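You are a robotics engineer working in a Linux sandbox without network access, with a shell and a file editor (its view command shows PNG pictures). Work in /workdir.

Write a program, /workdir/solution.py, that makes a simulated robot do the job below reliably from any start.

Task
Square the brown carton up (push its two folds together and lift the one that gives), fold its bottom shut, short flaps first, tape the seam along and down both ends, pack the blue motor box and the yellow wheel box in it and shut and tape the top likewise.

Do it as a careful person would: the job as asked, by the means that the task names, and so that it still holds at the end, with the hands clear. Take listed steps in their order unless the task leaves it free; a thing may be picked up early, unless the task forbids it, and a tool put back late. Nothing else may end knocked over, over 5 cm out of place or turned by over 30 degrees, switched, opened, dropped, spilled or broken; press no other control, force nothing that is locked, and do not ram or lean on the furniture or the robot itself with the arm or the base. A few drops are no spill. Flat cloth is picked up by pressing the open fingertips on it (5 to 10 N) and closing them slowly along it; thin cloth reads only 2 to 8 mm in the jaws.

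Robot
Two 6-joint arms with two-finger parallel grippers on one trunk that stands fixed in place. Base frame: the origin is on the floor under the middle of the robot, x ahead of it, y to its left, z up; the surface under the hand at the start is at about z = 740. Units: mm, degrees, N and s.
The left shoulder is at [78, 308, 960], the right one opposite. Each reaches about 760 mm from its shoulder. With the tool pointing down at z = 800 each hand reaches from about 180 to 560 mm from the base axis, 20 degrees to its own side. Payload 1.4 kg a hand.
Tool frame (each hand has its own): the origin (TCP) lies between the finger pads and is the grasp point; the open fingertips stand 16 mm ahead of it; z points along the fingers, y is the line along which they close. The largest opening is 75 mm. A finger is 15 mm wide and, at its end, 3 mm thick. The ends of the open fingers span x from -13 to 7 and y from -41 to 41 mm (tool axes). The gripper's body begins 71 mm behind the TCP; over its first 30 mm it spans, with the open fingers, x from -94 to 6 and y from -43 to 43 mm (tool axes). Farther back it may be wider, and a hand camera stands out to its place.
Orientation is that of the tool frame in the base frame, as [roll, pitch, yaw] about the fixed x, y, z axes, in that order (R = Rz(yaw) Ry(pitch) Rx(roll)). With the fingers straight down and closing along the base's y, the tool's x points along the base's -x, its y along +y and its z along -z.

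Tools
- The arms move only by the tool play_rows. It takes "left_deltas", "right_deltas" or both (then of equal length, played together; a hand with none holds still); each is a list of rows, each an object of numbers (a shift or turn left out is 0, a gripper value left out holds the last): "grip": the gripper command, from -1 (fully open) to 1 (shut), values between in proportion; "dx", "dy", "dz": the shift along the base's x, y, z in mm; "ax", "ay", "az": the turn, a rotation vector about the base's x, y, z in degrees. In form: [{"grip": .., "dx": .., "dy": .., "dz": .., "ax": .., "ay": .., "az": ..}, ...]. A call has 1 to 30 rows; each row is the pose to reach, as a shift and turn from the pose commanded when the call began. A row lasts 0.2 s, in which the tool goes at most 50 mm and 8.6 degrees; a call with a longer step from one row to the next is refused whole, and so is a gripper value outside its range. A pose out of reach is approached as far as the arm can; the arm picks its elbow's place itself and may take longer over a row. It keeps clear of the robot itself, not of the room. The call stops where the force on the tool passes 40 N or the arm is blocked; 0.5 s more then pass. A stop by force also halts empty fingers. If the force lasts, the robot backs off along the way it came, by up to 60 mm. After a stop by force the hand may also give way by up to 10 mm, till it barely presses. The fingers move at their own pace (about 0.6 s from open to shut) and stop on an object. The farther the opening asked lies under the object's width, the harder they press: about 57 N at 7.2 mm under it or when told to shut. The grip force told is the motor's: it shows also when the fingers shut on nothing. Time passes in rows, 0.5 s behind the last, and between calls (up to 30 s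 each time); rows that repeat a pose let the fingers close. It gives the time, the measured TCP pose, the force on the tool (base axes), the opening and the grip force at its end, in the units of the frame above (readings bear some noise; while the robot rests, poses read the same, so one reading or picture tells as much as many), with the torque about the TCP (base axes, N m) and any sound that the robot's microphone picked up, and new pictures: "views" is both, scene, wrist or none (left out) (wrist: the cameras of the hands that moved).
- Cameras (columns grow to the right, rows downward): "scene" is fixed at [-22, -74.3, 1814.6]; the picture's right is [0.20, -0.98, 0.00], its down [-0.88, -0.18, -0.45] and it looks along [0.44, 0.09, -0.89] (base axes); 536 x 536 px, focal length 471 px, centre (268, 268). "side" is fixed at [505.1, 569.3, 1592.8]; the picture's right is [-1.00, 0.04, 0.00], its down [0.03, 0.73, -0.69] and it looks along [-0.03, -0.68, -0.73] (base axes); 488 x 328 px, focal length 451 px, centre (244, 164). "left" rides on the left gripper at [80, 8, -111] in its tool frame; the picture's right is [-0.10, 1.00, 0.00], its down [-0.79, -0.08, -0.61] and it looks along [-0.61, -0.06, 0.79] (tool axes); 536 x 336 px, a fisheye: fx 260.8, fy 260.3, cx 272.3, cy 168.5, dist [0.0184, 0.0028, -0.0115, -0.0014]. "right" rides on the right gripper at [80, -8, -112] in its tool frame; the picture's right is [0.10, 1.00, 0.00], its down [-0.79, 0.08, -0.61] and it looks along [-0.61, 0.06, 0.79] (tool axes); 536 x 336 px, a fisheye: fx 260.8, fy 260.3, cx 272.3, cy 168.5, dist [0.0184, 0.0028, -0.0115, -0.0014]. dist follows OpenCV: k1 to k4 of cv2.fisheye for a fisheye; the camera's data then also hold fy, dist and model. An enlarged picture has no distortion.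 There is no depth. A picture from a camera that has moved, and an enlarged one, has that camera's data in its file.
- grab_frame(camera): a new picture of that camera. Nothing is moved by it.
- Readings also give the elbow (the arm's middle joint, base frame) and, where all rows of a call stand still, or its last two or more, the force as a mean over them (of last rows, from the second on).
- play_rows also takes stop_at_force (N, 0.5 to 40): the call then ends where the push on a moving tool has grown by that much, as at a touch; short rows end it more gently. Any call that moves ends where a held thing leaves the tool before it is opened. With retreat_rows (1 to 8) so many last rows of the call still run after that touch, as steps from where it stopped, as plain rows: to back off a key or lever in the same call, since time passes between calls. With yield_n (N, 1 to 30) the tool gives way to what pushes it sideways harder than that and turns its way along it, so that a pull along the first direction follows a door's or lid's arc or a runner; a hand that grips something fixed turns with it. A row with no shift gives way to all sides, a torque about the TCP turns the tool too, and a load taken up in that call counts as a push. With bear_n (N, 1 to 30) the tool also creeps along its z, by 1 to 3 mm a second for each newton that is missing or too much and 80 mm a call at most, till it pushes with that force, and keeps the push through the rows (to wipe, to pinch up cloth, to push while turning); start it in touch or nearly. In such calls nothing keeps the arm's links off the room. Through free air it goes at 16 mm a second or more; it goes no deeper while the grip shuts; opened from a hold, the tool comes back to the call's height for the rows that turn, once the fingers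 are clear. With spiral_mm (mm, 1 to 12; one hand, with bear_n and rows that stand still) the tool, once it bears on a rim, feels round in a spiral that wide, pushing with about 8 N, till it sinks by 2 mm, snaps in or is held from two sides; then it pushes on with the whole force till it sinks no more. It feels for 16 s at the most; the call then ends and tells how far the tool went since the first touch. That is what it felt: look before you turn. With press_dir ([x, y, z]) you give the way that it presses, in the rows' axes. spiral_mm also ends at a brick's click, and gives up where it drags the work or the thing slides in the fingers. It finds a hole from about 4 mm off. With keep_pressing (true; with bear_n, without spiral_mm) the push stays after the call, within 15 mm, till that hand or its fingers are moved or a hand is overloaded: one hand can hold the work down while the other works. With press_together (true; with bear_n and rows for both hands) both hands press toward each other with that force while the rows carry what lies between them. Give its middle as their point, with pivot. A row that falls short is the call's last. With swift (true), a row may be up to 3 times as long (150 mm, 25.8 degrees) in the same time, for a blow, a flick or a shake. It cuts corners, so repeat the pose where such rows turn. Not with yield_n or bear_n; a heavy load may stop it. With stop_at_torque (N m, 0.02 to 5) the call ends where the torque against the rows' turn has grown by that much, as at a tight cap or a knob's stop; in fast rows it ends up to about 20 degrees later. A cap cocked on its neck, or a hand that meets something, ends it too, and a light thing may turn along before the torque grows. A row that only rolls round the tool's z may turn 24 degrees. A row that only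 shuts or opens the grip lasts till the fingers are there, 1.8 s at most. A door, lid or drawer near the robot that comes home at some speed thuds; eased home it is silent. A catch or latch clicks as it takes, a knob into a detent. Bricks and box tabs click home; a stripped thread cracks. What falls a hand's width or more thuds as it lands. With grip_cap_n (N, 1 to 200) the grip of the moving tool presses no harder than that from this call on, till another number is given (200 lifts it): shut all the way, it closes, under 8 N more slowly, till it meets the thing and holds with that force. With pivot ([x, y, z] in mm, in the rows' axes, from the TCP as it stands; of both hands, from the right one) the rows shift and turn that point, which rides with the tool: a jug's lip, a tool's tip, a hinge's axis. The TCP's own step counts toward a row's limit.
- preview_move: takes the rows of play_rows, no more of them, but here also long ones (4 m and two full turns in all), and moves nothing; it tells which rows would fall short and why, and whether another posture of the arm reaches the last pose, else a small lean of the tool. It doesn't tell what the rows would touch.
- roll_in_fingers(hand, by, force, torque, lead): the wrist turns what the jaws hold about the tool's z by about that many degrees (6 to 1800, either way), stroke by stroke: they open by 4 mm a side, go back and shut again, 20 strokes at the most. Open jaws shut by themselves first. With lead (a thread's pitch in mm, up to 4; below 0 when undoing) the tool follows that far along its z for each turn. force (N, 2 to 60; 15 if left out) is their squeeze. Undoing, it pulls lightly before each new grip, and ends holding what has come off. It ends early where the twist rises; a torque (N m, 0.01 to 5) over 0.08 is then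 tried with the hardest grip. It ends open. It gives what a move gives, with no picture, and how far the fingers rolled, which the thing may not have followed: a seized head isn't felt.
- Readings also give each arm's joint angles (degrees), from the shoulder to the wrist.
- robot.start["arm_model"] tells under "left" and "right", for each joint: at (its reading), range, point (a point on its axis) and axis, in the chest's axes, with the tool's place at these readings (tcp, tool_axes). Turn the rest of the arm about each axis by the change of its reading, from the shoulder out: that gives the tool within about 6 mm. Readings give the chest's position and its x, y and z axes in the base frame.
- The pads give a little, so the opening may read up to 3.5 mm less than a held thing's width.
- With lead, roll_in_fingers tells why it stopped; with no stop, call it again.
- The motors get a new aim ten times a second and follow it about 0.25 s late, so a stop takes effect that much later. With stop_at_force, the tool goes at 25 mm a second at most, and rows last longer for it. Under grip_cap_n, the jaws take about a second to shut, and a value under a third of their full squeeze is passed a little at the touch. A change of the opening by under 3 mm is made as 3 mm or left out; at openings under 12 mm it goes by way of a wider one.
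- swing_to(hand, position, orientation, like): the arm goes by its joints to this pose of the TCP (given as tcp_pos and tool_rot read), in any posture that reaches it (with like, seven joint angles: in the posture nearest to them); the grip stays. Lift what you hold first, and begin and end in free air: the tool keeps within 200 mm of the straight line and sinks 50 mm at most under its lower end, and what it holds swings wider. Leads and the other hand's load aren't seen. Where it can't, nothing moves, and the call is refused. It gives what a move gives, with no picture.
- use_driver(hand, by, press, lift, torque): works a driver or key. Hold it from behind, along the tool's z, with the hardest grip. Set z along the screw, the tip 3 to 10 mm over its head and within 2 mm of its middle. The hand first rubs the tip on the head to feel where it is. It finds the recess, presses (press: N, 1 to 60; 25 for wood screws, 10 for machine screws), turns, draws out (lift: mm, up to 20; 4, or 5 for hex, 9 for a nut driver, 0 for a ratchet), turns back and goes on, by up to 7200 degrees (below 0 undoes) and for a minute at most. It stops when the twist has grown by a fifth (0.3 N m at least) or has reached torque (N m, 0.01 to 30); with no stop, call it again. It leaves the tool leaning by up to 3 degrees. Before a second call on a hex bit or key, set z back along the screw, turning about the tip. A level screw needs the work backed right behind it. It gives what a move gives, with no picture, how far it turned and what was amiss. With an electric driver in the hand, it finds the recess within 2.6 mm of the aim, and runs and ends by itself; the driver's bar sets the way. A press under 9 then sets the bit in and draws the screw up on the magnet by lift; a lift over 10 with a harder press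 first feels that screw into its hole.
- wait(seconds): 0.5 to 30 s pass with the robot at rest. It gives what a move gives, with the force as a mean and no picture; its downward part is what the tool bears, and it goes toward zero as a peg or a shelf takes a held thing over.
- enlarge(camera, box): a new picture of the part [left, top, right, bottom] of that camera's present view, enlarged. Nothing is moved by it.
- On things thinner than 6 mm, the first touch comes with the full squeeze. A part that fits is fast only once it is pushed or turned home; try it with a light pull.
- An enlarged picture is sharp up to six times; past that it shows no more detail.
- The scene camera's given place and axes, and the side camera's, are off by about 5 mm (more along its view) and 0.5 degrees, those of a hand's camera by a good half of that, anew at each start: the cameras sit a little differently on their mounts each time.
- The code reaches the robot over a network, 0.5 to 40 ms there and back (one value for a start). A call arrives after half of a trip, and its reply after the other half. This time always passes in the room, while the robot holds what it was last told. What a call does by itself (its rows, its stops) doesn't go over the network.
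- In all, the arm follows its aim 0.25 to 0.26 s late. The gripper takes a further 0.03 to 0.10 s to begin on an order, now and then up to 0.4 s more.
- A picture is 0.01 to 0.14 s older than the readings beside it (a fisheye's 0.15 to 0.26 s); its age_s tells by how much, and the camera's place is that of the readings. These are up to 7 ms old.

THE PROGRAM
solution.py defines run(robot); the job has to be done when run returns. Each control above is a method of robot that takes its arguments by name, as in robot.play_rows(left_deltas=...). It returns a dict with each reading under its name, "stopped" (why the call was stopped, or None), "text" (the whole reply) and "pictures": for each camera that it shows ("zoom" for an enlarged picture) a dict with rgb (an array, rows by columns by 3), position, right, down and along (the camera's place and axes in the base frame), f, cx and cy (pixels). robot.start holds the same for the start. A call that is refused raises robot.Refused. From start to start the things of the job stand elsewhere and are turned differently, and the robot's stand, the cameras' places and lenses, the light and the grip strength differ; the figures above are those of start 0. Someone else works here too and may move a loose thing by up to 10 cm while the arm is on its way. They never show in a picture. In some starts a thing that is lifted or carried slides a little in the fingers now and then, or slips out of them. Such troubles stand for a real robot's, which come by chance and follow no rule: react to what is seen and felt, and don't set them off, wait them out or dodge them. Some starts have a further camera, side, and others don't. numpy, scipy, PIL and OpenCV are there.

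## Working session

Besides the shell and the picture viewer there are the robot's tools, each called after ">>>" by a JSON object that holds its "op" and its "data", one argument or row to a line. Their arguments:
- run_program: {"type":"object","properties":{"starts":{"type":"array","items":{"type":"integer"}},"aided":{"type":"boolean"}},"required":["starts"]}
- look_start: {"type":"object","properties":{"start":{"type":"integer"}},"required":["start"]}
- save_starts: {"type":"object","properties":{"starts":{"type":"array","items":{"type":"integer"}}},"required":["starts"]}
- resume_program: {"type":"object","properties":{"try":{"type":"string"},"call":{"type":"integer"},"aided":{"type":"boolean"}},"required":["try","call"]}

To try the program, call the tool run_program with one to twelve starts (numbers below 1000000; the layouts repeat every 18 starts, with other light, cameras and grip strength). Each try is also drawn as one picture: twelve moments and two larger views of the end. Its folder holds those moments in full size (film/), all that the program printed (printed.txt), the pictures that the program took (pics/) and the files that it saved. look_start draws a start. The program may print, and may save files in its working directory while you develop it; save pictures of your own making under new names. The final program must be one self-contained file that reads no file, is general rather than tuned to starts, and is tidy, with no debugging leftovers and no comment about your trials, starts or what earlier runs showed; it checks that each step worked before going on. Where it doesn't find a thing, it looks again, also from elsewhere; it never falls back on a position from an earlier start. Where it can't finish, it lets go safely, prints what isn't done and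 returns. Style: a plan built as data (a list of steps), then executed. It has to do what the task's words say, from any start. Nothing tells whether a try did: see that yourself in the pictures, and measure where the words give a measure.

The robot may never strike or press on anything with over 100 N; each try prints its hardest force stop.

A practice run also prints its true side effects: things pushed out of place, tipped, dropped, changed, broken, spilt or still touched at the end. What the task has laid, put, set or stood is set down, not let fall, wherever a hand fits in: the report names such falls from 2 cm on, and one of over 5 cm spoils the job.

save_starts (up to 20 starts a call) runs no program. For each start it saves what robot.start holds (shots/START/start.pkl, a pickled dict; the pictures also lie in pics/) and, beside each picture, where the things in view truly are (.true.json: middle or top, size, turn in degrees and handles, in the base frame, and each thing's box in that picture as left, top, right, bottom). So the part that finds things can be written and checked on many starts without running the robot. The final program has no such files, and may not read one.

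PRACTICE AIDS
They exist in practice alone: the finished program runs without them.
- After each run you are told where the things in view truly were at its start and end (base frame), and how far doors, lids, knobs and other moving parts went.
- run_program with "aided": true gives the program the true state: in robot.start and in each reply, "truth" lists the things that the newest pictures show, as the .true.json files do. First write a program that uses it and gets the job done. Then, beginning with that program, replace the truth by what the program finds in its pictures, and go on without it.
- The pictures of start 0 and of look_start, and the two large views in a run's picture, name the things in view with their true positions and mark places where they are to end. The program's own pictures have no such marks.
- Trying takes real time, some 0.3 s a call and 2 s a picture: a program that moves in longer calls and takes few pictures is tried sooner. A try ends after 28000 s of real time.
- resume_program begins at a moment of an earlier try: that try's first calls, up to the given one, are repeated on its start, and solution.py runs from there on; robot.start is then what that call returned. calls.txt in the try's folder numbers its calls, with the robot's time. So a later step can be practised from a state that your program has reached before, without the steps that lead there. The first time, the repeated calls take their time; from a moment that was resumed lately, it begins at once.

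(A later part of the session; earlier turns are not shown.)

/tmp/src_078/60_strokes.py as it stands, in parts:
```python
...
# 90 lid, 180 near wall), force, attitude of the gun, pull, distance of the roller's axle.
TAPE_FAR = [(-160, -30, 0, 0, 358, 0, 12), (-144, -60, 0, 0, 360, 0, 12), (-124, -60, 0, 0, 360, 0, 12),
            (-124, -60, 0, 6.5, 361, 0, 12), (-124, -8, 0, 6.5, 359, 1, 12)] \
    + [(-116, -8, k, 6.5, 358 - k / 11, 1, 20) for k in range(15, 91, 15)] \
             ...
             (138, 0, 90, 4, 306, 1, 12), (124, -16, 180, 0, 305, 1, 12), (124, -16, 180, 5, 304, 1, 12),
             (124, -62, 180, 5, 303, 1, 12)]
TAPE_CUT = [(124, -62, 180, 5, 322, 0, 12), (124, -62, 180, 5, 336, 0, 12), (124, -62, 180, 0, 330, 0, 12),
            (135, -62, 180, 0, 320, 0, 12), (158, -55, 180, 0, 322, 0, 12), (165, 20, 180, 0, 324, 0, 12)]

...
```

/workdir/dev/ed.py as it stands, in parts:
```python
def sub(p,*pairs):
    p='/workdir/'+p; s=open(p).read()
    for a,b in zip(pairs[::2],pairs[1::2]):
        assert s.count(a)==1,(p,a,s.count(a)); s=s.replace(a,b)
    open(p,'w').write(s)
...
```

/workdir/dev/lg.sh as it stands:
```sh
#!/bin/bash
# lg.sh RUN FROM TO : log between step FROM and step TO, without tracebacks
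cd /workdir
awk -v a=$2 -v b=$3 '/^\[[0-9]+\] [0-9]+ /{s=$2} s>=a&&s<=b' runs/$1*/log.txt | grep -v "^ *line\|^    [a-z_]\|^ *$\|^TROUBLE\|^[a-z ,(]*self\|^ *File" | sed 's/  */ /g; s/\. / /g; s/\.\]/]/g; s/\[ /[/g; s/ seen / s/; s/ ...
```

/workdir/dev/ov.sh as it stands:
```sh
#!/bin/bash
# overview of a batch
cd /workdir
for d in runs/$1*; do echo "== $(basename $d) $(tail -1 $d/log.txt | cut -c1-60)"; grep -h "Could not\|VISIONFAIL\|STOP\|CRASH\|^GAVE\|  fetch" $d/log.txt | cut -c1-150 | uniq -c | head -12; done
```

```bash
cd /workdir; cat src/40_hands.py src/30_plan.py; bash dev/ov.sh 072 | cut -c1-220 | head -120
```

```text
# -------------------------------------------------------------------------------------------- hands

class Trouble(Exception):
    """A step did not go as it should."""


class Hands:
    """Plays joint paths as rows, and keeps the readings and the commanded poses. These two are the motors'
    own; the methods take and give true angles and places."""

    def __init__(self, robot):
        self.robot = robot
        self.read = dict(robot.start)
        self.told = {hand: self.reading(hand) for hand in SIDE}
        self.adrift = False                                # whether a pose out of reach has blurred what is told
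        self.heard = ''
        OFFSETS.update({hand: np.zeros(6) for hand in SIDE})

    def reading(self, hand):
        return (np.array(self.read[hand + '_tcp_pos'], float),
                Rotation.from_euler('xyz', self.read[hand + '_tool_rot'], degrees=True).as_matrix())

    def angles(self, hand):
        """Where the joints are."""
        return joints(hand, *self.reading(hand))[0] + OFFSETS[hand]

    def q(self, hand):
        """Where the joints are told to be."""
        return joints(hand, *self.told[hand])[0] + OFFSETS[hand]

    def place(self, hand, point):
        links = chain(hand, self.angles(hand))
        return links.tcp + links.R @ point

    def lag(self, hand):
        return self.reading(hand)[0] - self.told[hand][0]

    def width(self, hand):
        return self.read[hand + '_width']

    def note(self, reply):
        self.read.update(reply)
        self.heard += ''.join(line for line in reply['text'].split('\n') if line.startswith('heard'))

    def wait(self, seconds):
        self.note(self.robot.wait(seconds=seconds))

    def send(self, rows, grip=None, **options):
        """Plays lists of tool poses, one pose a row."""
        for first in range(0, len(next(iter(rows.values()))), 30):
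            call = {}
            for hand, poses in rows.items():
                tcp, R = self.told[hand]
                call[hand + '_deltas'] = [
                    dict(zip(('dx', 'dy', 'dz', 'ax', 'ay', 'az'), map(float, [*(p - tcp), *turn_between(R, Q)])),
                         **({} if grip is None else {'grip': float(grip)})) for p, Q in poses[first:first + 30]]
            reply = self.robot.play_rows(**call, **options)
            self.note(reply)
            if reply['stopped'] or 'out of reach' in reply['text']:
                print('   STOP', reply['stopped'], [l[:200] for l in reply['text'].split('\n') if 'reach' in l or 'measured' in l])  #dev
                self.adrift = 'measured one' not in reply['text']
                self.told.update({hand: self.reading(hand) for hand in (rows if self.adrift else SIDE)})
                raise Trouble(reply['stopped'] or 'a pose was out of reach')
            for hand, poses in rows.items():
                self.told[hand] = poses[first:first + 30][-1]

    def follow(self, paths, pace=10, rest=0):
        """Moves the hands in step through lists of joint angles, by at most pace mm a row."""
        goals = {hand: chain(hand, np.clip(np.reshape(path, (-1, 6)) - OFFSETS[hand], LOWEST + 0.5, HIGHEST - 0.5))
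                 for hand, path in paths.items()}
        rows = {hand: [self.told[hand]] for hand in paths}
        for k in range(len(next(iter(goals.values())).tcp)):
            legs = {hand: (*rows[hand][-1], goal.tcp[k] - rows[hand][-1][0],
                           turn_between(rows[hand][-1][1], goal.R[k])) for hand, goal in goals.items()}
            count = math.ceil(max(max(size(shift) / pace, size(twist) / min(7, 2 + pace / 4), 1e-3)
                                  for _, _, shift, twist in legs.values()))
            for hand, (p, R, shift, twist) in legs.items():
                rows[hand] += [(p + shift * i / count, turn(twist * i / count) @ R) for i in range(1, count + 1)]
        self.send({hand: poses[1:] + poses[-1:] * rest for hand, poses in rows.items()})

    def settle(self):
        """In free air the hands are where they are told to be."""
        if self.adrift:
            self.wait(1)
            self.told, self.adrift = {hand: self.reading(hand) for hand in SIDE}, False

    def relax(self, hands):
        """Takes the push off hands, where they are."""
        self.follow({hand: self.angles(hand) for hand in hands}, 20, rest=1)

    def jaws(self, hands, width, **options):
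        self.send({hand: [self.told[hand]] * 4 for hand in hands}, 1 - 2 * width / WIDEST, **options)


# ---------------------------------------------------------------------------------- motion planning

# One station of a stroke: where the working point of the hand is, the tool's usual orientation there,
# the force with which it pushes, the jaws' opening, the shape that the work has by then, the share
# of the stroke's freedom to lean that applies there, and how far the leaning tool is spun about its z.
Station = namedtuple('Station', 'at R push width solids loose spin', defaults=(0 * UP, 0.0, (), 1.0, 0.0))
Stroke = namedtuple('Stroke', 'q at point widths margin cost')


def over(value, limit):
    return np.maximum(value - limit, 0) ** 2


def shortfall(margin, wanted):
    return over(wanted, margin) + 12 * over(0, margin)


def aim(hand, stations, room, point=TIP, lean=(0, 0, 0), drift=1.0, loath=0.002, load=(), weight=None, rounds=10):
    """Joint commands for a stroke. The tool may depart from its usual orientation by up to lean about
    its own axes, so as to keep within the joints' ranges and clear of the room; drift is how much
    that departure may change along the stroke. Weight is (tool point, N) of what the hand carries."""
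    at, usual, push = (np.array([station[k] for station in stations], float) for k in range(3))
    along = np.linspace(-1, 1, len(stations))[:, None] * drift
    lean = vec(*lean) * vec(*(station.loose for station in stations))[:, None]
    spin = vec(*(station.spin for station in stations))[:, None]

    def rate(choice):
        away = choice[:, None, :3] + choice[:, None, 3:] * along
        tilt = away[..., :2] / np.maximum(size(away[..., :2]), 1)[..., None]
        away = np.concatenate([tilt, np.clip(away[..., 2:], -1, 1)], -1) * lean
        R = usual @ turn(away * FLAT) @ turn((away + spin) * UP)
        q, stretch = joints(hand, at - R @ point, R)
        links = chain(hand, q)
        told = q + give(links, at, push)
        if weight:
            told = told + give(links, links.tcp + links.R @ weight[0], UP * weight[1])
        free = np.min([slack(hand, q), slack(hand, told), 0.6 * stretch, huddle(links)], 0)
        far, near = [], []
        for k, station in enumerate(stations):
            centres, radii = hull(Chain(*(part[:, k] for part in links)), station.width, load)
            above = centres[..., 2] - radii - TABLE + 24 * (radii < 11)
            far.append(np.minimum(distance(centres, room) - radii, above + 8).min(-1))
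            near.append((distance(centres, station.solids) - radii).min(-1))
        far, near = np.stack(far, 1), np.stack(near, 1)
        cost = (shortfall(free, 12) + 0.5 * shortfall(0.6 * stretch, 12) + shortfall(far / 2, 12)
                + shortfall(near, 12) + loath * dot(away * vec(1, 1, 0.4), away)).mean(1) \
            + 0.002 * (np.diff(q, axis=1) ** 2).sum((1, 2))
        return told, np.minimum(free, np.minimum(far, near + 3)).min(1), cost

    choice = np.zeros(6)
    if lean.any():
        choice = search(lambda c: rate(c)[2], choice, vec(0.6, 0.6, 0.5, 0.2, 0.2, 0.15), rounds)
    told, margin, cost = rate(choice[None])
    return Stroke(told[0], at, point, [station.width for station in stations], margin[0], cost[0])


def apart(strokes):
    """The least clearance between the arms while they play their strokes in step."""
    left, right = strokes['left'], strokes['right']
    balls = [hull(chain('left', q), width) for q, width in zip(left.q, left.widths)]
    return min((distance(centres, arm_solids('right', q, width)) - radii).min()
               for (centres, radii), q, width in zip(balls, right.q, right.widths))


def route(hand, start, goal, room, width, load=()):
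    """A curve in joint space through free air, and its least clearance away from its ends."""
    t = np.linspace(0, 1, 31)[:, None]
    wanted = np.minimum(45, 8 + 300 * np.minimum(t, 1 - t))[:, 0]

    def rate(bulge):
        q = start + (goal - start) * t + 3 * t * (1 - t) * ((1 - t) * bulge[:, None, :6] + t * bulge[:, None, 6:])
        centres, radii = hull(chain(hand, q), width, load)
        clear = (np.minimum(distance(centres, room), centres[..., 2] - TABLE) - radii).min(-1)
        travel = size(np.diff(centres[:, :, 0], axis=1)).sum(1)
        cost = (shortfall(clear, wanted) + 10 * shortfall(slack(hand, q), 6)).mean(1) \
            + 0.01 * travel + 0.001 * dot(bulge, bulge)
        return q, clear, cost

    bulge = np.zeros(12)
    if (rate(bulge[None])[1][0] < 0.8 * wanted).any():
        raised = [np.tile(vec(0, -25, 5, 0, 0, 0) * k, 2) for k in range(3)]
        bulge = search(lambda b: rate(b)[2], raised, 20, rounds=9, crowd=70, shrink=0.78)
    q, clear, _ = rate(bulge[None])
    return q[0], clear[0, 3:-3].min()


def framing(links, points):
    """How many degrees points lie, on the mean, outside the band of a hand's picture that its fingers leave free."""
    x, y, z = np.moveaxis((points - links.tcp[:, None]) @ links.R - EYE, -1, 0)
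    return np.sqrt(over(np.abs(atan2(y, np.hypot(x, z))), 48) + over(np.abs(atan2(-x, z) - 16), 14)).mean(-1)


def clearance(hand, q, room):
    centres, radii = hull(chain(hand, q), WIDEST)
    return (np.minimum(distance(centres, room), centres[..., 2] - TABLE) - radii).min(-1)


def viewpoint(hand, usual, room, points, facing=UP, stay=0.02):
    """A posture near the usual one from which a hand's camera sees some points of a surface."""
    def cost(q):
        links = chain(hand, q)
        eye = links.tcp + links.R @ EYE
        way, sights = eye - points.mean(0), np.linspace(eye[:, None], points[None, :8], 12)
        return 3 * framing(links, points) + shortfall(clearance(hand, q, room) / 3, 18) + shortfall(slack(hand, q), 10) \
            + 300 * over(0.5, dot(unit(way), facing)) + 0.002 * over(260, size(way)) \
            + 3 * np.maximum(10 - distance(sights, TRUNK).min(0), 0).mean(-1) \
            + stay * size(links.tcp - chain(hand, usual).tcp) + 0.06 * size(q - usual)

    return search(cost, usual, vec(25, 20, 20, 30, 30, 60), rounds=14, crowd=150, shrink=0.8)


def varied_views(hand, start, room, board, count):
    """Postures, as unlike each other as can be, from which a hand's camera sees the leaflet."""
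    q = np.random.default_rng(count).uniform(vec(-40, -40, 40, -70, 20, -100), vec(90, 70, 160, 78, 160, 100), (80000, 6))
    links = chain(hand, q)
    way = links.tcp + links.R @ EYE - board.spot(*vec(0, 150))
    q = q[(size(way) > 260) & (size(way) < 650) & (dot(unit(way), board.normal) > 0.45) & (links.tcp[:, 2] < 1120)
          & (links.R[:, 2, 2] < 0) & (dot(links.R @ vec(-0.28, 0, 0.96), -unit(way)) > 0.7)]
    q = q[np.argsort(framing(chain(hand, q), board.spot(vec(-150, 150, -150, 150), vec(70, 70, 230, 230))))[:1500]]
    q = q[clearance(hand, q, room) > 45][:300]
    chosen, gaps = [], np.full(len(q), np.inf)
    for _ in range(min(count, len(q))):
        chosen.append(q[gaps.argmax()])
        gaps = np.minimum(gaps, size((q - chosen[-1]) * vec(1.5, 1.5, 1, 1, 1, 0.6)))
    tour = [start]
    while chosen:
        tour.append(chosen.pop(np.argmin(size(chosen - tour[-1]))))
    return tour[1:]


== 072_start39 [865] end t=1833
      1 Could not fold the long top flaps: the carton does not come to its place.
      2 Could not tape the top: the long flaps do not stay down.
== 072_start40 GAVE UP in 15
      2 Could not tape the bottom: the tape does not lie all along the seam and down both ends.
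      1    STOP None ['right hand out of reach, approached as far as the arm can: row 25 (row 25: the arm would meet the other arm; short by 4.0 mm and 1.0 de
      1 Could not tape the top: a pose was out of reach.
      1    STOP None ['left hand out of reach, approached as far as the arm can: row 2 (row 2: the arm would meet the other arm; short by 14.0 mm and 4.0 degr
      1    STOP None ['left hand out of reach, approached as far as the arm can: row 17 (row 17: joint 4 at its end (1 is at the shoulder); short by 9.0 mm an
      1 Could not tape the top: the hands cannot reach there.
      1    STOP None ['right hand out of reach, approached as far as the arm can: row 5 (row 5: the arm would meet the other arm; short by 8.0 mm and 1.0 degr
      1 Could not tape the top: a pose was out of reach.
      1    STOP None ['right hand out of reach, approached as far as the arm can: row 4 (row 4: the arm would meet the other arm; short by 6.0 mm and 1.0 degr
      1 Could not tape the top: a pose was out of reach.
      1    STOP None ['right hand out of reach, approached as far as the arm can: row 5 (row 5: the arm would meet the other arm; short by 8.0 mm and 1.0 degr
      1 Could not tape the top: a pose was out of reach.
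== 072_start41 [629] end t=1332
      1    fetch yellow wheel box right 75.0 [ 649. -152.] 41
      1    STOP stopped in row 1 (right hand): the force on the tool passed its limit at 40 N (the readings are from after the stop); the commanded pose is no
      1 Could not put the tape gun back: stopped in row 1 (right hand): the force on the tool passed its limit at 40 N (the readings are from after the stop);
      1    STOP stopped in row 13 (right hand): the force on the tool passed its limit at 52 N (the readings are from after the stop); the commanded pose is n
      1 Could not put the tape gun back: stopped in row 13 (right hand): the force on the tool passed its limit at 52 N (the readings are from after the stop)
== 072_start47 GAVE UP in 16
      2 Could not bring the flat carton within reach: the flat carton does not slide.
      4 Could not tape the bottom: the tape gun is nowhere to be seen.
      1 Could not tape the top: the tape does not lie all along the seam and down both ends.
      1 Could not tape the top: the tape gun slipped out of the fingers.
      1    STOP stopped in row 1 (right hand): the held thing left the tool; the commanded pose is now the measured one ['stopped in row 1 (right hand): the h
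      2 Could not tape the top: the tape does not lie all along the seam and down both ends.
      1 Could not put the tape gun back: the tape gun is nowhere to be seen.
      1 VISIONFAIL 1509 spot tape gun
      3 Could not put the tape gun back: the tape gun is nowhere to be seen.
      1    STOP stopped in row 1 (right hand): the force on the tool passed its limit at 40 N (the readings are from after the stop); the commanded pose is no
      1 Could not put the tape gun back: stopped in row 1 (right hand): the force on the tool passed its limit at 40 N (the readings are from after the stop);
      1 GAVE UP in 16
== 072_start50 GAVE UP in 9
      1 Could not bring the flat carton within reach: the flat carton does not slide.
      1 Could not square the carton up: the hands cannot reach there.
      1    STOP stopped in row 1 (right hand): the force on the tool passed its limit at 40 N (the readings are from after the stop); the commanded pose is no
      1 Could not tape the bottom: stopped in row 1 (right hand): the force on the tool passed its limit at 40 N (the readings are from after the stop); the c
      1    STOP stopped in row 13 (right hand): the force on the tool passed its limit at 51 N (the readings are from after the stop); the commanded pose is n
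      1 Could not tape the bottom: stopped in row 13 (right hand): the force on the tool passed its limit at 51 N (the readings are from after the stop); the 
      1    STOP stopped in row 12 (right hand): the force on the tool passed its limit at 53 N (the readings are from after the stop); the commanded pose is n
      1 Could not tape the bottom: stopped in row 12 (right hand): the force on the tool passed its limit at 53 N (the readings are from after the stop); the 
      1    STOP stopped in row 12 (right hand): the force on the tool passed its limit at 45 N (the readings are from after the stop); the commanded pose is n
      1 Could not tape the bottom: stopped in row 12 (right hand): the force on the tool passed its limit at 45 N (the readings are from after the stop); the 
      1    STOP stopped in row 12 (right hand): the force on the tool passed its limit at 53 N (the readings are from after the stop); the commanded pose is n
      1 Could not tape the bottom: stopped in row 12 (right hand): the force on the tool passed its limit at 53 N (the readings are from after the stop); the 
== 072_start53 [582] end t=1248
== 072_start55 [635] end t=1311
      1 Could not clear the work place: the blue motor box is not between the fingers.
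      1 VISIONFAIL 255 inspect
      2 Could not fold the short bottom flaps: the hands cannot reach there.
== 072_start60 [578] end t=1205
== 072_start62 GAVE UP in 11
      1 Could not clear the work place: the yellow wheel box is not between the fingers.
      1 Could not tape the bottom: the tape does not lie all along the seam and down both ends.
      1 VISIONFAIL 420 inspect
      1    STOP stopped in row 11 (right hand): the force on the tool passed its limit at 41 N (the readings are from after the stop); the commanded pose is n
      1 Could not pack the blue motor box: stopped in row 11 (right hand): the force on the tool passed its limit at 41 N (the readings are from after the sto
      1 VISIONFAIL 445 inspect
      1    STOP stopped in row 11 (right hand): the force on the tool passed its limit at 44 N (the readings are from after the stop); the commanded pose is n
      1 Could not pack the blue motor box: stopped in row 11 (right hand): the force on the tool passed its limit at 44 N (the readings are from after the sto
      1 VISIONFAIL 468 inspect
      1    STOP stopped in row 11 (right hand): the force on the tool passed its limit at 43 N (the readings are from after the stop); the commanded pose is n
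      1 Could not pack the blue motor box: stopped in row 11 (right hand): the force on the tool passed its limit at 43 N (the readings are from after the sto
      1 VISIONFAIL 491 inspect
== 072_start67 [721] end t=1500
      1 Could not tape the bottom: the long flaps do not stay down.
== 072_start69 GAVE UP in 11
      1    STOP stopped in row 11 (right hand): the force on the tool passed its limit at 49 N (the readings are from after the stop); the commanded pose is n
      1 Could not pack the blue motor box: stopped in row 11 (right hand): the force on the tool passed its limit at 49 N (the readings are from after the sto
      4 Could not pack the blue motor box: the carton does not come to its place.
      1 GAVE UP in 11
== 072_start70 GAVE UP in 9
      1    fetch yellow wheel box left 75.0 [652. 110.] 127
      5 Could not tape the bottom: the tape does not lie all along the seam and down both ends.
      1 GAVE UP in 9
```

```bash
cd /workdir; cat dev/ed.py; python3 - <<'E'
import sys; sys.path.insert(0,'dev')
from ed import *
p='src/60_strokes.py'
sub(p,"""TAPE_FAR = [(-160, -30, 0, 0, 358, 0, 12), (-144, -60, 0, 0, 360, 0, 12), (-124, -60, 0, 0, 360, 0, 12),
            (-124, -60, 0, 6.5, 361, 0, 12),""","""TAPE_FAR = [(-160, -25, 0, 0, 358, 0, 12), (-144, -48, 0, 0, 360, 0, 12), (-124, -48, 0, 0, 360, 0, 12),
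            (-124, -48, 0, 6.5, 361, 0, 12),""")
s=open(p).read()
s=s.replace("(124, -62, 180","(124, -50, 180").replace("(135, -62, 180","(135, -50, 180").replace("(158, -55, 180","(158, -45, 180")
open(p,'w').write(s)
E
grep -n "def tape_contrast" -A42 src/55_sight.py; bash dev/lg.sh 072_start40 0 9999 200 | tail -120
```

```text
def sub(p,*pairs):
    p='/workdir/'+p; s=open(p).read()
    for a,b in zip(pairs[::2],pairs[1::2]):
        assert s.count(a)==1,(p,a,s.count(a)); s=s.replace(a,b)
    open(p,'w').write(s)
def cut(p,a,b,new):
    p='/workdir/'+p; s=open(p).read(); assert s.count(a)==1,(a,s.count(a)); i=s.index(a); j=s.index(b,i+1) if b else len(s); open(p,'w').write(s[:i]+new+s[j:])
210:def tape_contrast(pictures, carton, spots, normal):
211-    """For spots on the carton's middle line, on the face with a normal: how much more orange it is there
212-    than on either side."""
213-    contrast = np.zeros(len(spots))
214-    for picture in pictures:
215-        layers = picture.sample(spots[:, None] + np.arange(-70, 71, 2)[:, None] * carton.across)
216-        facing = dot(unit(picture.camera['position'] - spots), normal) > 0.4 - 0.2 * normal[2]
217-        clear = facing[:, None] & (layers[..., 3] > 0.9) & (evidence(layers, 'print') > 0.5)
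218-        orange = np.where(clear, layers[..., :2] @ (0.43, -0.9), np.nan)
219-        for k in range(27, 44):
220-            sides = np.maximum(orange[:, k - 24:k - 16].mean(1), orange[:, k + 17:k + 25].mean(1))
221-            contrast = np.fmax(contrast, orange[:, k - 7:k + 8].mean(1) - sides)
222-    return contrast
223-
224-
225-def tape_seen(pictures, carton):
226-    """For spots along the seam and down both end walls, whether tape is to be seen there."""
227-    lid = np.array([carton.lid + s * carton.along for s in range(-105, 106, 30)])
228-    walls = [(carton.lid + (HALF_LONG + CARD) * out - vec(22, 33)[:, None] * UP, out) for out in (carton.along, -carton.along)]
229-    print('   tape', np.round(100 * np.concatenate([tape_contrast(pictures, carton, *face) for face in ((lid, UP), *walls)])))  #dev
230-    return np.concatenate([tape_contrast(pictures, carton, *face) for face in ((lid, UP), *walls)]) > 0.07
231-
232-
233-# The leaflet's eight drawings: from the middle of its foot to the right and up, half width, half height.
234-DRAWINGS = vec((-148, 200, 41, 36), (-50, 210, 44, 48), (49, 217, 40, 42), (150, 215, 46, 38),
235-               (-150, 73, 44, 38), (-51, 74, 45, 28), (50, 74, 45, 28), (150, 66, 45, 33))
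236-
237-
238-def find_board(picture):
239-    """The leaflet, by the pattern of its drawings, and how well that matches."""
240-    board = Board(0 * UP, 90)
241-
242-    def pattern(step):
243-        spots = np.array([(x, y) for x in np.arange(-205, 206, step) for y in np.arange(5, 300, step)])
244-        drawn = (np.abs(spots[:, None] - DRAWINGS[:, :2]) < DRAWINGS[:, 2:]).all(-1).any(-1)
245-        points, weights = board.spot(*spots.T), (drawn - drawn.mean()) / len(spots)
246-
247-        def cost(moves):
248-            return -evidence(picture.sample(shifted(points, board.centre, moves)), 'print') @ weights
249-        return cost
250-
251-    coarse, fine = pattern(20.5), pattern(8.2)
252-    grid = np.array([[(x, y, yaw) for x in range(200, 900, 25) for y in range(-650, 651, 25)] for yaw in range(-75, 76, 7)])
 [425] now |l p[279 223 1047] e[-0 0 0] F[-0 -0 0] w0 |r p[175 -529 933] e[-1 1 -1] F[-2 -4 -2] w45 
 x4 [338 -208] 122 w 87/87 T 0/0/2/- t90
 [436] carton [343 -215] 121 ['bottom', 90, 90, 0] s0.96 h0.92 ERR [1 -1] -0.5 w 87/87 T 0/0/2/- t90
 tape 444 [33 47 46 44 42 37 32 27 74 72 30 32]
[444] 10 turn the carton over t=949
 couple_strokes
 [464] carton [356 -221] 70 ['bottom', 90, 90, 0] s0.98 h0.92 ERR [4 -2] -0.4 w 87/87 T 0/0/1/0 t90
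 [475] pinched |l p[390 -86 842] e[4 5 -3] F[2 8 2] w0 |r p[294 -345 838] e[-1 -2 -1] F[-4 -8 3] w0 
 [478] hanging |l p[368 76 898] e[1 2 -4] F[3 7 -2] w0 |r p[330 -199 899] e[1 -2 -2] F[-1 -5 1] w0 
 x5 [334 -58] 82 w 87/87 T 0/0/0/0 t100
 [488] carton [335 -59] 79 ['top', 0, 0, 0] s0.98 h0.92 ERR [-1 1] -0.7 w 87/87 T 0/0/0/0 t90
[488] 11 pack the blue motor box t=1036
 [492] blue motor box [421 356] 113 s0.86 h0.85 ERR [1 2] -0.5
 [495] lifted |l p[427 342 850] e[-0 -1 -3] F[2 0 -4] w52 
 pack blue motor box ('left', 0, 0, -14, 0, 0)
 margins {'l': (-2, 69)}
 [497] down |l p[346 -62 789] e[-1 -1 5] F[2 -3 8] w52 
 [504] in blue motor box [396 -59] 81 s0.58 h0.91 ERR [10 -3] -2.8 <<<
 [509] carton [335 -59] 79 ['top', 0, 0, 0] s0.98 h0.90 ERR [-2 0] -0.6 w 87/87 T 0/0/0/0 t90
[509] 12 pack the yellow wheel box t=1082
 [513] yellow wheel box [299 400] 203 s0.94 h0.93 ERR [0 1] -0.6
 [516] lifted |l p[300 401 844] e[0 1 -1] F[-1 -0 -2] w48 
 pack yellow wheel box ('left', 0, 0, 0, 0, 0)
 [518] down |l p[323 -44 781] e[-1 -1 5] F[2 -4 7] w48 
 [522] in yellow wheel box [342 5] 64 s0.18 h0.76 ERR [21 48] -16.5 <<<
 [527] carton [336 -59] 79 ['top', 0, 0, 0] s0.98 h0.89 ERR [-1 0] -1.5 w 87/87 T 0/0/0/0 t90
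[527] 13 fold the short top flaps t=1120
 flap_strokes
 [551] carton [352 -197] 67 ['top', 0, 0, 0] s0.98 h0.88 ERR [1 -4] -0.7 w 87/87 T 0/-1/0/0 t90
 margins {'l': (11, 5), 'r': (2, 28)}
 [565] short |l p[360 -137 837] e[1 -12 4] F[3 -6 2] w40 |r p[302 -261 814] e[6 12 0] F[-1 4 0] w40 
 [573] carton [352 -195] 68 ['top', 80, 0, 0] s0.98 h0.87 ERR [2 -1] -0.1 w 87/87 T 71/94/0/0 t90
 short [[70, 95], [55, 95]]
[573] 14 fold the long top flaps t=1217
 couple_strokes
 [593] carton [385 -157] 92 ['top', 80, 0, 0] s0.98 h0.87 ERR [4 -2] 0.8 w 87/87 T 71/93/0/0 t90
 couple_strokes
 [610] carton [359 -150] 72 ['top', 80, 0, 0] s0.98 h0.87 ERR [3 -1] -0.8 w 87/87 T 71/93/0/0 t90
 carry_strokes
 [628] carton [348 -195] 68 ['top', 80, 0, 0] s0.97 h0.87 ERR [1 -2] -0.2 w 87/87 T 71/93/0/0 t90
 couple_strokes
 [646] carton [382 -159] 93 ['top', 80, 0, 0] s0.98 h0.87 ERR [4 -2] 0.7 w 87/87 T 70/93/0/0 t90
 couple_strokes
 [663] carton [353 -153] 73 ['top', 80, 0, 0] s0.98 h0.87 ERR [2 -2] -0.5 w 87/87 T 70/93/0/0 t90
 carry_strokes
 [680] carton [349 -195] 68 ['top', 80, 0, 0] s0.97 h0.87 ERR [1 -1] -0.1 w 87/87 T 70/93/0/0 t90
 couple_strokes
 [698] carton [370 -181] 113 ['top', 80, 0, 0] s0.97 h0.87 ERR [4 -1] 0.2 w 87/87 T 70/92/0/0 t90
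 [713] right long |l p[389 -60 855] e[15 -11 16] F[-4 5 16] w50 |r p[299 -128 853] e[29 20 24] F[-4 -1 22] w0 
 [718] long |l p[374 -105 857] e[2 -10 15] F[-2 1 9] w0 |r p[299 -127 853] e[29 21 24] F[-4 -1 21] w0 
 [727] carton [367 -183] 114 ['top', 90, 53, 0] s0.98 h0.90 ERR [2 -3] 1.1 w 87/87 T 88/92/53/53 t90
 long [[65, 75], [60, 65]]
[727] 15 tape the top t=1530
 [731] tape gun [425 -516] 39 s0.70 h0.95 ERR [-2 -1] 0.4
 [735] gun |r p[374 -581 835] e[-6 -5 -11] F[1 0 -6] w22 
 beside margin -19
 [740] steady |l p[350 -145 852] e[32 -49 49] F[-0 -0 17] w75 |r p[374 -582 836] e[-6 -6 -11] F[0 -0 -5] w22 
 [742] far wall |l p[350 -145 852] e[33 -49 49] F[-1 0 17] w75 |r p[438 -338 1006] e[14 -28 -1] F[1 -3 -4] w22 {'rip': 1}
 [745] lid |l p[350 -145 852] e[33 -49 49] F[-0 -0 16] w75 |r p[365 -173 1078] e[5 -0 9] F[-1 -2 0] w22 {'rip': 3, 'snap': 2}
 [748] beside |l p[428 -131 849] e[-2 -20 50] F[-1 -0 19] w0 |r p[365 -172 1078] e[4 0 9] F[-0 -1 1] w22 {'rip': 3, 'snap': 2}
 STOP None ['right hand out of reach, approached as far as the arm can: row 25 (row 25: the arm would meet the other arm; short by 4.0 mm and 1.0 degrees)']
Could not tape the top: a pose was out of reach.
 [750] now |l p[429 -131 849] e[-1 -20 50] F[1 -2 19] w0 |r p[247 93 1005] e[0 0 0] F[-3 -6 4] w22 {'rip': 7, 'snap': 3}
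 x6 [360 -176] 114 w 87/- T 90/92/90/90 t90
 STOP None ['left hand out of reach, approached as far as the arm can: row 2 (row 2: the arm would meet the other arm; short by 14.0 mm and 4.0 degrees)']
 STOP None ['left hand out of reach, approached as far as the arm can: row 17 (row 17: joint 4 at its end (1 is at the shoulder); short by 9.0 mm and 3.0 degrees)']
 [770] carton [363 -159] 116 ['top', 90, 90, 0] s0.99 h0.91 ERR [2 -1] 1.1 w 87/87 T 90/92/90/90 t90
 tape 778 [2 0 36 43 2 0 43 46 8 0 0 1]
 [781] tape gun [432 -506] 42 s0.58 h0.95 ERR [-2 -3] 0.3
 [785] gun |r p[385 -576 838] e[-6 -8 -9] F[1 0 -5] w22 {'rip': 7, 'snap': 4}
 beside margin -23
 [790] steady |l p[344 -120 852] e[33 -46 47] F[0 -1 17] w75 |r p[385 -577 838] e[-6 -8 -9] F[1 -1 -5] w22 {'rip': 7, 'snap': 4}
 margins {'r': (-9, 43)}
Could not tape the top: the hands cannot reach there.
 [790] now |l p[344 -120 852] e[33 -46 47] F[0 -1 17] w75 |r p[385 -577 838] e[-6 -8 -9] F[1 -1 -5] w22 {'rip': 7, 'snap': 4}
 x7 [356 -153] 116 w 87/87 T 90/92/90/90 t90
 [805] carton [363 -160] 117 ['top', 90, 90, 0] s0.99 h0.90 ERR [3 -2] 2.0 w 87/87 T 90/92/90/90 t90
 tape 813 [2 0 31 44 2 0 43 47 8 1 0 1]
 [816] tape gun [446 -509] 43 s0.63 h0.96 ERR [-2 -2] 0.1
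 [820] gun |r p[402 -577 837] e[-4 -5 -10] F[0 -0 -6] w22 {'rip': 7, 'snap': 4}
 beside margin -19
 [824] steady |l p[345 -119 852] e[34 -45 47] F[-0 0 17] w75 |r p[402 -577 838] e[-3 -6 -9] F[1 -2 -5] w22 {'rip': 7, 'snap': 4}
 margins {'r': (-3, 31)}
 [826] far wall |l p[345 -120 852] e[34 -45 47] F[-0 1 17] w75 |r p[443 -311 1007] e[16 -28 0] F[-1 -5 -4] w22 {'rip': 1}
 [829] lid |l p[345 -120 852] e[34 -45 47] F[-0 0 17] w75 |r p[360 -153 1075] e[4 -3 6] F[2 -1 2] w22 {'rip': 5, 'snap': 1}
 [832] beside |l p[415 -101 849] e[22 -27 49] F[-3 6 21] w0 |r p[360 -152 1075] e[4 -3 6] F[-0 0 2] w22 {'rip': 5, 'snap': 1}
 STOP None ['right hand out of reach, approached as far as the arm can: row 5 (row 5: the arm would meet the other arm; short by 8.0 mm and 1.0 degrees)']
Could not tape the top: a pose was out of reach.
 [834] now |l p[415 -101 849] e[21 -27 49] F[-3 6 21] w0 |r p[275 17 1044] e[0 0 0] F[1 -3 2] w22 {'rip': 10, 'snap': 1}
 x8 [356 -153] 116 w 87/87 T 90/92/90/90 t90
 [852] carton [363 -158] 117 ['top', 90, 90, 0] s0.99 h0.91 ERR [2 -0] 2.4 w 87/87 T 90/92/90/90 t90
 tape 860 [46 43 41 42 41 43 45 46 10 1 44 34]
 [863] tape gun [451 -503] 39 s0.64 h0.95 ERR [-2 -3] 0.5
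 [867] gun |r p[402 -567 841] e[-4 -4 -6] F[4 -6 -7] w22 {'rip': 10, 'snap': 2}
 beside margin -18
 [872] steady |l p[343 -119 852] e[33 -47 46] F[-0 1 18] w75 |r p[402 -566 840] e[-4 -3 -7] F[1 -1 -4] w22 {'rip': 10, 'snap': 2}
 margins {'r': (-3, 30)}
 [874] far wall |l p[344 -120 852] e[33 -47 47] F[0 0 18] w75 |r p[445 -308 1011] e[18 -27 4] F[0 -4 -3] w22 {'rip': 2, 'snap': 1}
 [877] lid |l p[344 -120 852] e[33 -47 46] F[0 -0 17] w75 |r p[358 -148 1077] e[2 -0 8] F[0 -2 0] w22 {'rip': 8, 'snap': 2}
 [880] beside |l p[414 -100 849] e[22 -28 49] F[-1 5 20] w0 |r p[358 -147 1077] e[2 0 8] F[-1 -1 -0] w22 {'rip': 8, 'snap': 2}
 STOP None ['right hand out of reach, approached as far as the arm can: row 4 (row 4: the arm would meet the other arm; short by 6.0 mm and 1.0 degrees)']
Could not tape the top: a pose was out of reach.
 [882] now |l p[413 -100 849] e[21 -28 49] F[-2 4 20] w0 |r p[277 18 1047] e[0 0 0] F[1 -4 1] w22 {'rip': 13, 'snap': 2}
 x9 [356 -152] 116 w 87/87 T 90/92/90/90 t90
 [900] carton [363 -158] 117 ['top', 90, 90, 0] s0.99 h0.91 ERR [2 -1] 1.0 w 87/87 T 90/92/90/90 t90
 tape 908 [47 43 42 41 41 43 45 46 8 1 47 37]
 [911] tape gun [461 -498] 34 s0.59 h0.95 ERR [-2 -2] 0.5
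 [915] gun |r p[404 -557 836] e[-7 -3 -11] F[0 -0 -5] w22 {'rip': 13, 'snap': 3}
 beside margin -20
 [920] steady |l p[342 -121 852] e[31 -48 46] F[1 -0 19] w74 |r p[404 -558 837] e[-7 -4 -10] F[1 0 -6] w22 {'rip': 13, 'snap': 3}
 margins {'r': (-5, 33)}
 [922] far wall |l p[342 -121 852] e[31 -48 47] F[1 0 19] w74 |r p[442 -309 1007] e[16 -27 0] F[4 -5 -2] w22 {'rip': 1}
 [925] lid |l p[342 -121 852] e[31 -48 47] F[-0 0 18] w74 |r p[361 -149 1077] e[5 -1 8] F[1 -1 2] w22 {'rip': 5, 'snap': 1}
 [928] beside |l p[413 -99 847] e[19 -26 48] F[0 3 18] w0 |r p[360 -149 1077] e[4 -1 8] F[1 -1 2] w22 {'rip': 5, 'snap': 1}
 STOP None ['right hand out of reach, approached as far as the arm can: row 5 (row 5: the arm would meet the other arm; short by 8.0 mm and 1.0 degrees)']
Could not tape the top: a pose was out of reach.
 [930] now |l p[413 -99 847] e[19 -26 48] F[1 2 20] w0 |r p[275 18 1044] e[0 0 0] F[0 -2 1] w22 {'rip': 10, 'snap': 1}
 x10 [356 -152] 117 w 87/87 T 90/92/90/90 t90
 [948] carton [364 -159] 118 ['top', 90, 90, 0] s0.99 h0.91 ERR [2 -2] 1.6 w 87/87 T 90/92/90/90 t90
GAVE UP in 15
```

```bash
cd /workdir; sed -n 1,200p src/50_things.py
```

```text
# ------------------------------------------------------------------------------------------- things

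HALF_LONG, HALF_WIDE, CARD, FLAP = 120.0, 85.0, 4.0, 86.0     # inside, to the hinges
WALL = 94.0                                                    # between a short wall's two hinges
RIM = {'bottom': TABLE + FLAP + CARD - 1 + WALL, 'top': TABLE + CARD + 1 + WALL}


# A hold on the carton's two end walls: the middle between the hands, the carton's yaw, the tools' spin.
Pinch = namedtuple('Pinch', 'at yaw spin', defaults=(0,))


class Placed:
    """A thing with a centre on the floor plan and a yaw, which is the way of its long axis."""

    @property
    def along(self):
        return heading(self.yaw)

    @property
    def across(self):
        return heading(self.yaw - 90)

    def at(self, along=0.0, across=0.0, height=0.0):
        return self.centre + along * self.along + across * self.across + (TABLE + height) * UP

    def parts(self):
        """The thing's shape as it is seen, as lists of points with convex outlines."""
        return [corners(solid) for solid in self.bulk()]


class Sleeve(namedtuple('Sleeve', 'centre yaw angle'), Placed):
    """The carton lying on a long wall, whose middle is the centre. Its long axis points to the left;
    the short walls stand at an angle, 2 when it is flat and 90 when it is square."""
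    BREADTH = 2 * FLAP + WALL + 2 * CARD
    paint = 'card'
    faces, push_height, end, skew, gaping = (0, 180), 40, None, 0, False

    @property
    def pinch(self):
        return Pinch((self.corner(1, 0) + self.corner(-1, 1)) / 2, self.yaw)

    def shapes(self):
        return [self._replace(angle=angle) for angle in (2, 15, 30, 45, 60, 76, 92, 104)] if self.angle > 5 else [self]

    @staticmethod
    def thickness(along):
        """How high the flat carton is at a place on its long axis."""
        return np.interp(along, (-290, -50, 120), (14, 14, 8))

    def corner(self, end, raised):
        """A crease: end is 1 for the left one and -1 for the right one."""
        return self.at(end * HALF_LONG, 0, CARD) + raised * 2 * HALF_WIDE * mix(-self.along, UP, self.angle)

    def parts(self):
        if self.angle < 5:
            return [corners(block(self.at(-HALF_WIDE, 0, CARD), self.yaw, 2 * (HALF_LONG + HALF_WIDE), self.BREADTH, 8))]
        return [np.array([self.corner(end, raised) + end * CARD * self.along + (2 * raised - 1) * CARD * UP
                          + side * self.BREADTH / 2 * self.across
                          for end in (1, -1) for raised in (0, 1) for side in (1, -1)])]

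    def bulk(self):
        lean, height = 2 * HALF_WIDE * cos(self.angle), 2 * HALF_WIDE * sin(self.angle) + 2 * CARD
        return [block(self.at(-lean / 2, 0, height / 2), self.yaw,
                      2 * (HALF_LONG + CARD) + abs(lean), self.BREADTH, height)]

    solids = bulk


class Tumbled(Sleeve):
    """The carton with its bottom shut, lying on a long wall with its open top towards the robot."""
    BREADTH = FLAP + WALL + 2 * CARD

    def shapes(self):
        return [self]


class Carton(namedtuple('Carton', 'centre yaw end short long skew', defaults=(0.0, 0.0, 0.0)), Placed):
    """The squared carton, standing with its bottom or top end up. Its long axis points to the left;
    short and long are the angles of the upper flaps, and skew is how far the short walls are off square."""
    paint = 'card'
    faces = (0, 90, 180, 270)

    @property
    def rim(self):
        return RIM[self.end]

    @property
    def push_height(self):
        return self.rim - TABLE - 25

    @property
    def gaping(self):
        """Whether the short flaps stand upright."""
        return self.short < 20

    @property
    def pinch(self):
        return Pinch(self.centre + UP * (self.rim - (10 if self.end == 'top' else 35)), self.yaw)

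    def shapes(self):
        """The shapes that it may have by now: nothing keeps it square before its bottom is folded."""
        limp = self.end == 'bottom' and self.short < 50
        return [self._replace(skew=skew) for skew in range(-42, 19, 6)] if limp else [self]

    @property
    def sideways(self):
        return heading(self.yaw + self.skew - 90)

    @property
    def lid(self):
        return self.centre + UP * (self.rim + 2 * CARD)

    def hinge(self, kind, side):
        """Middle of an upper flap's hinge, and the level direction in which the flap folds."""
        if kind == 'short':
            return self.centre + side * HALF_LONG * self.along + self.rim * UP, -side * heading(self.yaw + self.skew)
        return self.centre + side * HALF_WIDE * self.sideways + (self.rim + CARD) * UP, -side * self.across

    def flap(self, kind, side, angle):
        hinge, inward = self.hinge(kind, side)
        R = axes(mix(UP, inward, angle), mix(UP, inward, angle + 90))
        breadth = 2 * (HALF_WIDE if kind == 'short' else HALF_LONG) - 6
        return Solid(hinge + R @ vec(-CARD / 2, 0, FLAP / 2), R, vec(CARD, breadth, FLAP) / 2)

    def flaps(self):
        return {(kind, side): self.flap(kind, side, getattr(self, kind)) for kind in ('short', 'long') for side in (1, -1)}

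    def solids(self):
        walls = []
        for kind, side in self.flaps():
            hinge, inward = self.hinge(kind, side)
            drop = hinge[2] - TABLE
            walls.append(Solid(hinge - inward * CARD / 2 - UP * drop / 2, axes(UP, inward),
                               vec(CARD / 2, (HALF_WIDE if kind == 'short' else HALF_LONG) + CARD, drop / 2)))
        return walls + list(self.flaps().values())

    def body(self):
        return np.array([self.at(end * (HALF_LONG + CARD), 0, height) + side * (HALF_WIDE + CARD) * self.sideways
                         for end in (1, -1) for side in (1, -1) for height in (0, self.rim + CARD - TABLE)])

    def parts(self):
        return [self.body(), *map(corners, self.flaps().values())]

    def shaft(self):
        """The open carton as a well with thick sides."""
        height = self.rim + CARD + FLAP - TABLE
        return [block(hinge * FLAT - inward * 50 + UP * (TABLE + height / 2), bearing(inward), 100, 400, height)
                for kind in ('short', 'long') for hinge, inward in (self.hinge(kind, side) for side in (1, -1))]

    def bulk(self):
        height = self.rim + 2 * CARD + FLAP * max(cos(self.long), cos(self.short), 0) - TABLE
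        return [block(self.centre + UP * (TABLE + height / 2), self.yaw,
                      2 * (HALF_LONG + CARD), 2 * (HALF_WIDE + CARD), height)]


class Box(namedtuple('Box', 'centre yaw lengths paint'), Placed):
    def bulk(self):
        return [block(self.at(0, 0, self.lengths[2] / 2), self.yaw, *self.lengths)]


BOXES = {'blue motor box': Box(0 * UP, 0, (85.0, 52.0, 48.0), 'blue'),
         'yellow wheel box': Box(0 * UP, 0, (75.0, 50.0, 40.0), 'yellow')}


class Grip(namedtuple('Grip', 'hand flip pitch offset twist roll', defaults=(0, 0))):
    """A hold across a box's width: the tool is pitched about the jaws' line, shifted along the box,
    and, where nothing else reaches, twisted or rolled a little."""

    @property
    def cost(self):
        return 0.004 * self.pitch ** 2 + 0.02 * self.offset ** 2 + 0.15 * self.twist ** 2 + 0.25 * self.roll ** 2

    def pose(self, box):
        R = turn(UP * (box.yaw + self.flip + self.twist)) @ turn(vec(self.roll, 0, 0)) @ axes(-UP, vec(1, 0, 0))
        depth = np.interp(abs(self.pitch), (45, 63), (10, 4))
        return box.at(self.offset * cos(self.flip), 0, box.lengths[2] - depth), R @ turn(vec(0, self.pitch, 0))

    def load(self, box):
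        tcp, R = self.pose(box)
        return np.array([(*((box.at(s, 0, box.lengths[2] / 2) - tcp) @ R), 32) for s in (-20, 20)])


# The tape gun in its own frame: x from the handle to the head, z along the roll's axle.
GUN_HEIGHT = TABLE + 29
BOSS = TABLE + 53                                              # height of the finger tips on the roll's boss
HUB, ROLLER, GUN_MASS = vec(36, 8.5, 0), vec(141.5, -50.5, 0), vec(25, 0, 0)
GUN_WEIGHT, GUN_WIDTH, BOSS_WIDTH = 4.0, 22.0, 27.0
GUN_PARTS = [corners(block(vec(-88, -17, -5), 0, 130, 19, 38)),
             HUB + 38 * heading(np.arange(0, 360, 20)) + 24 * UP]
GUN_BALLS = vec((-138, -17, -3, 19), (-105, -17, -3, 19), (-72, -17, -3, 19), (36, 8.5, 0, 56), (90, -25, 0, 34),
                (141.5, -50.5, -18, 12), (141.5, -50.5, 18, 12))


class Hold(namedtuple('Hold', 'place tilt cost')):
    """A hold on the gun's handle. Farther back and more tilted it is less firm, but keeps the hand higher."""

    @property
    def grip(self):
        return vec(self.place, -17, -3)
```

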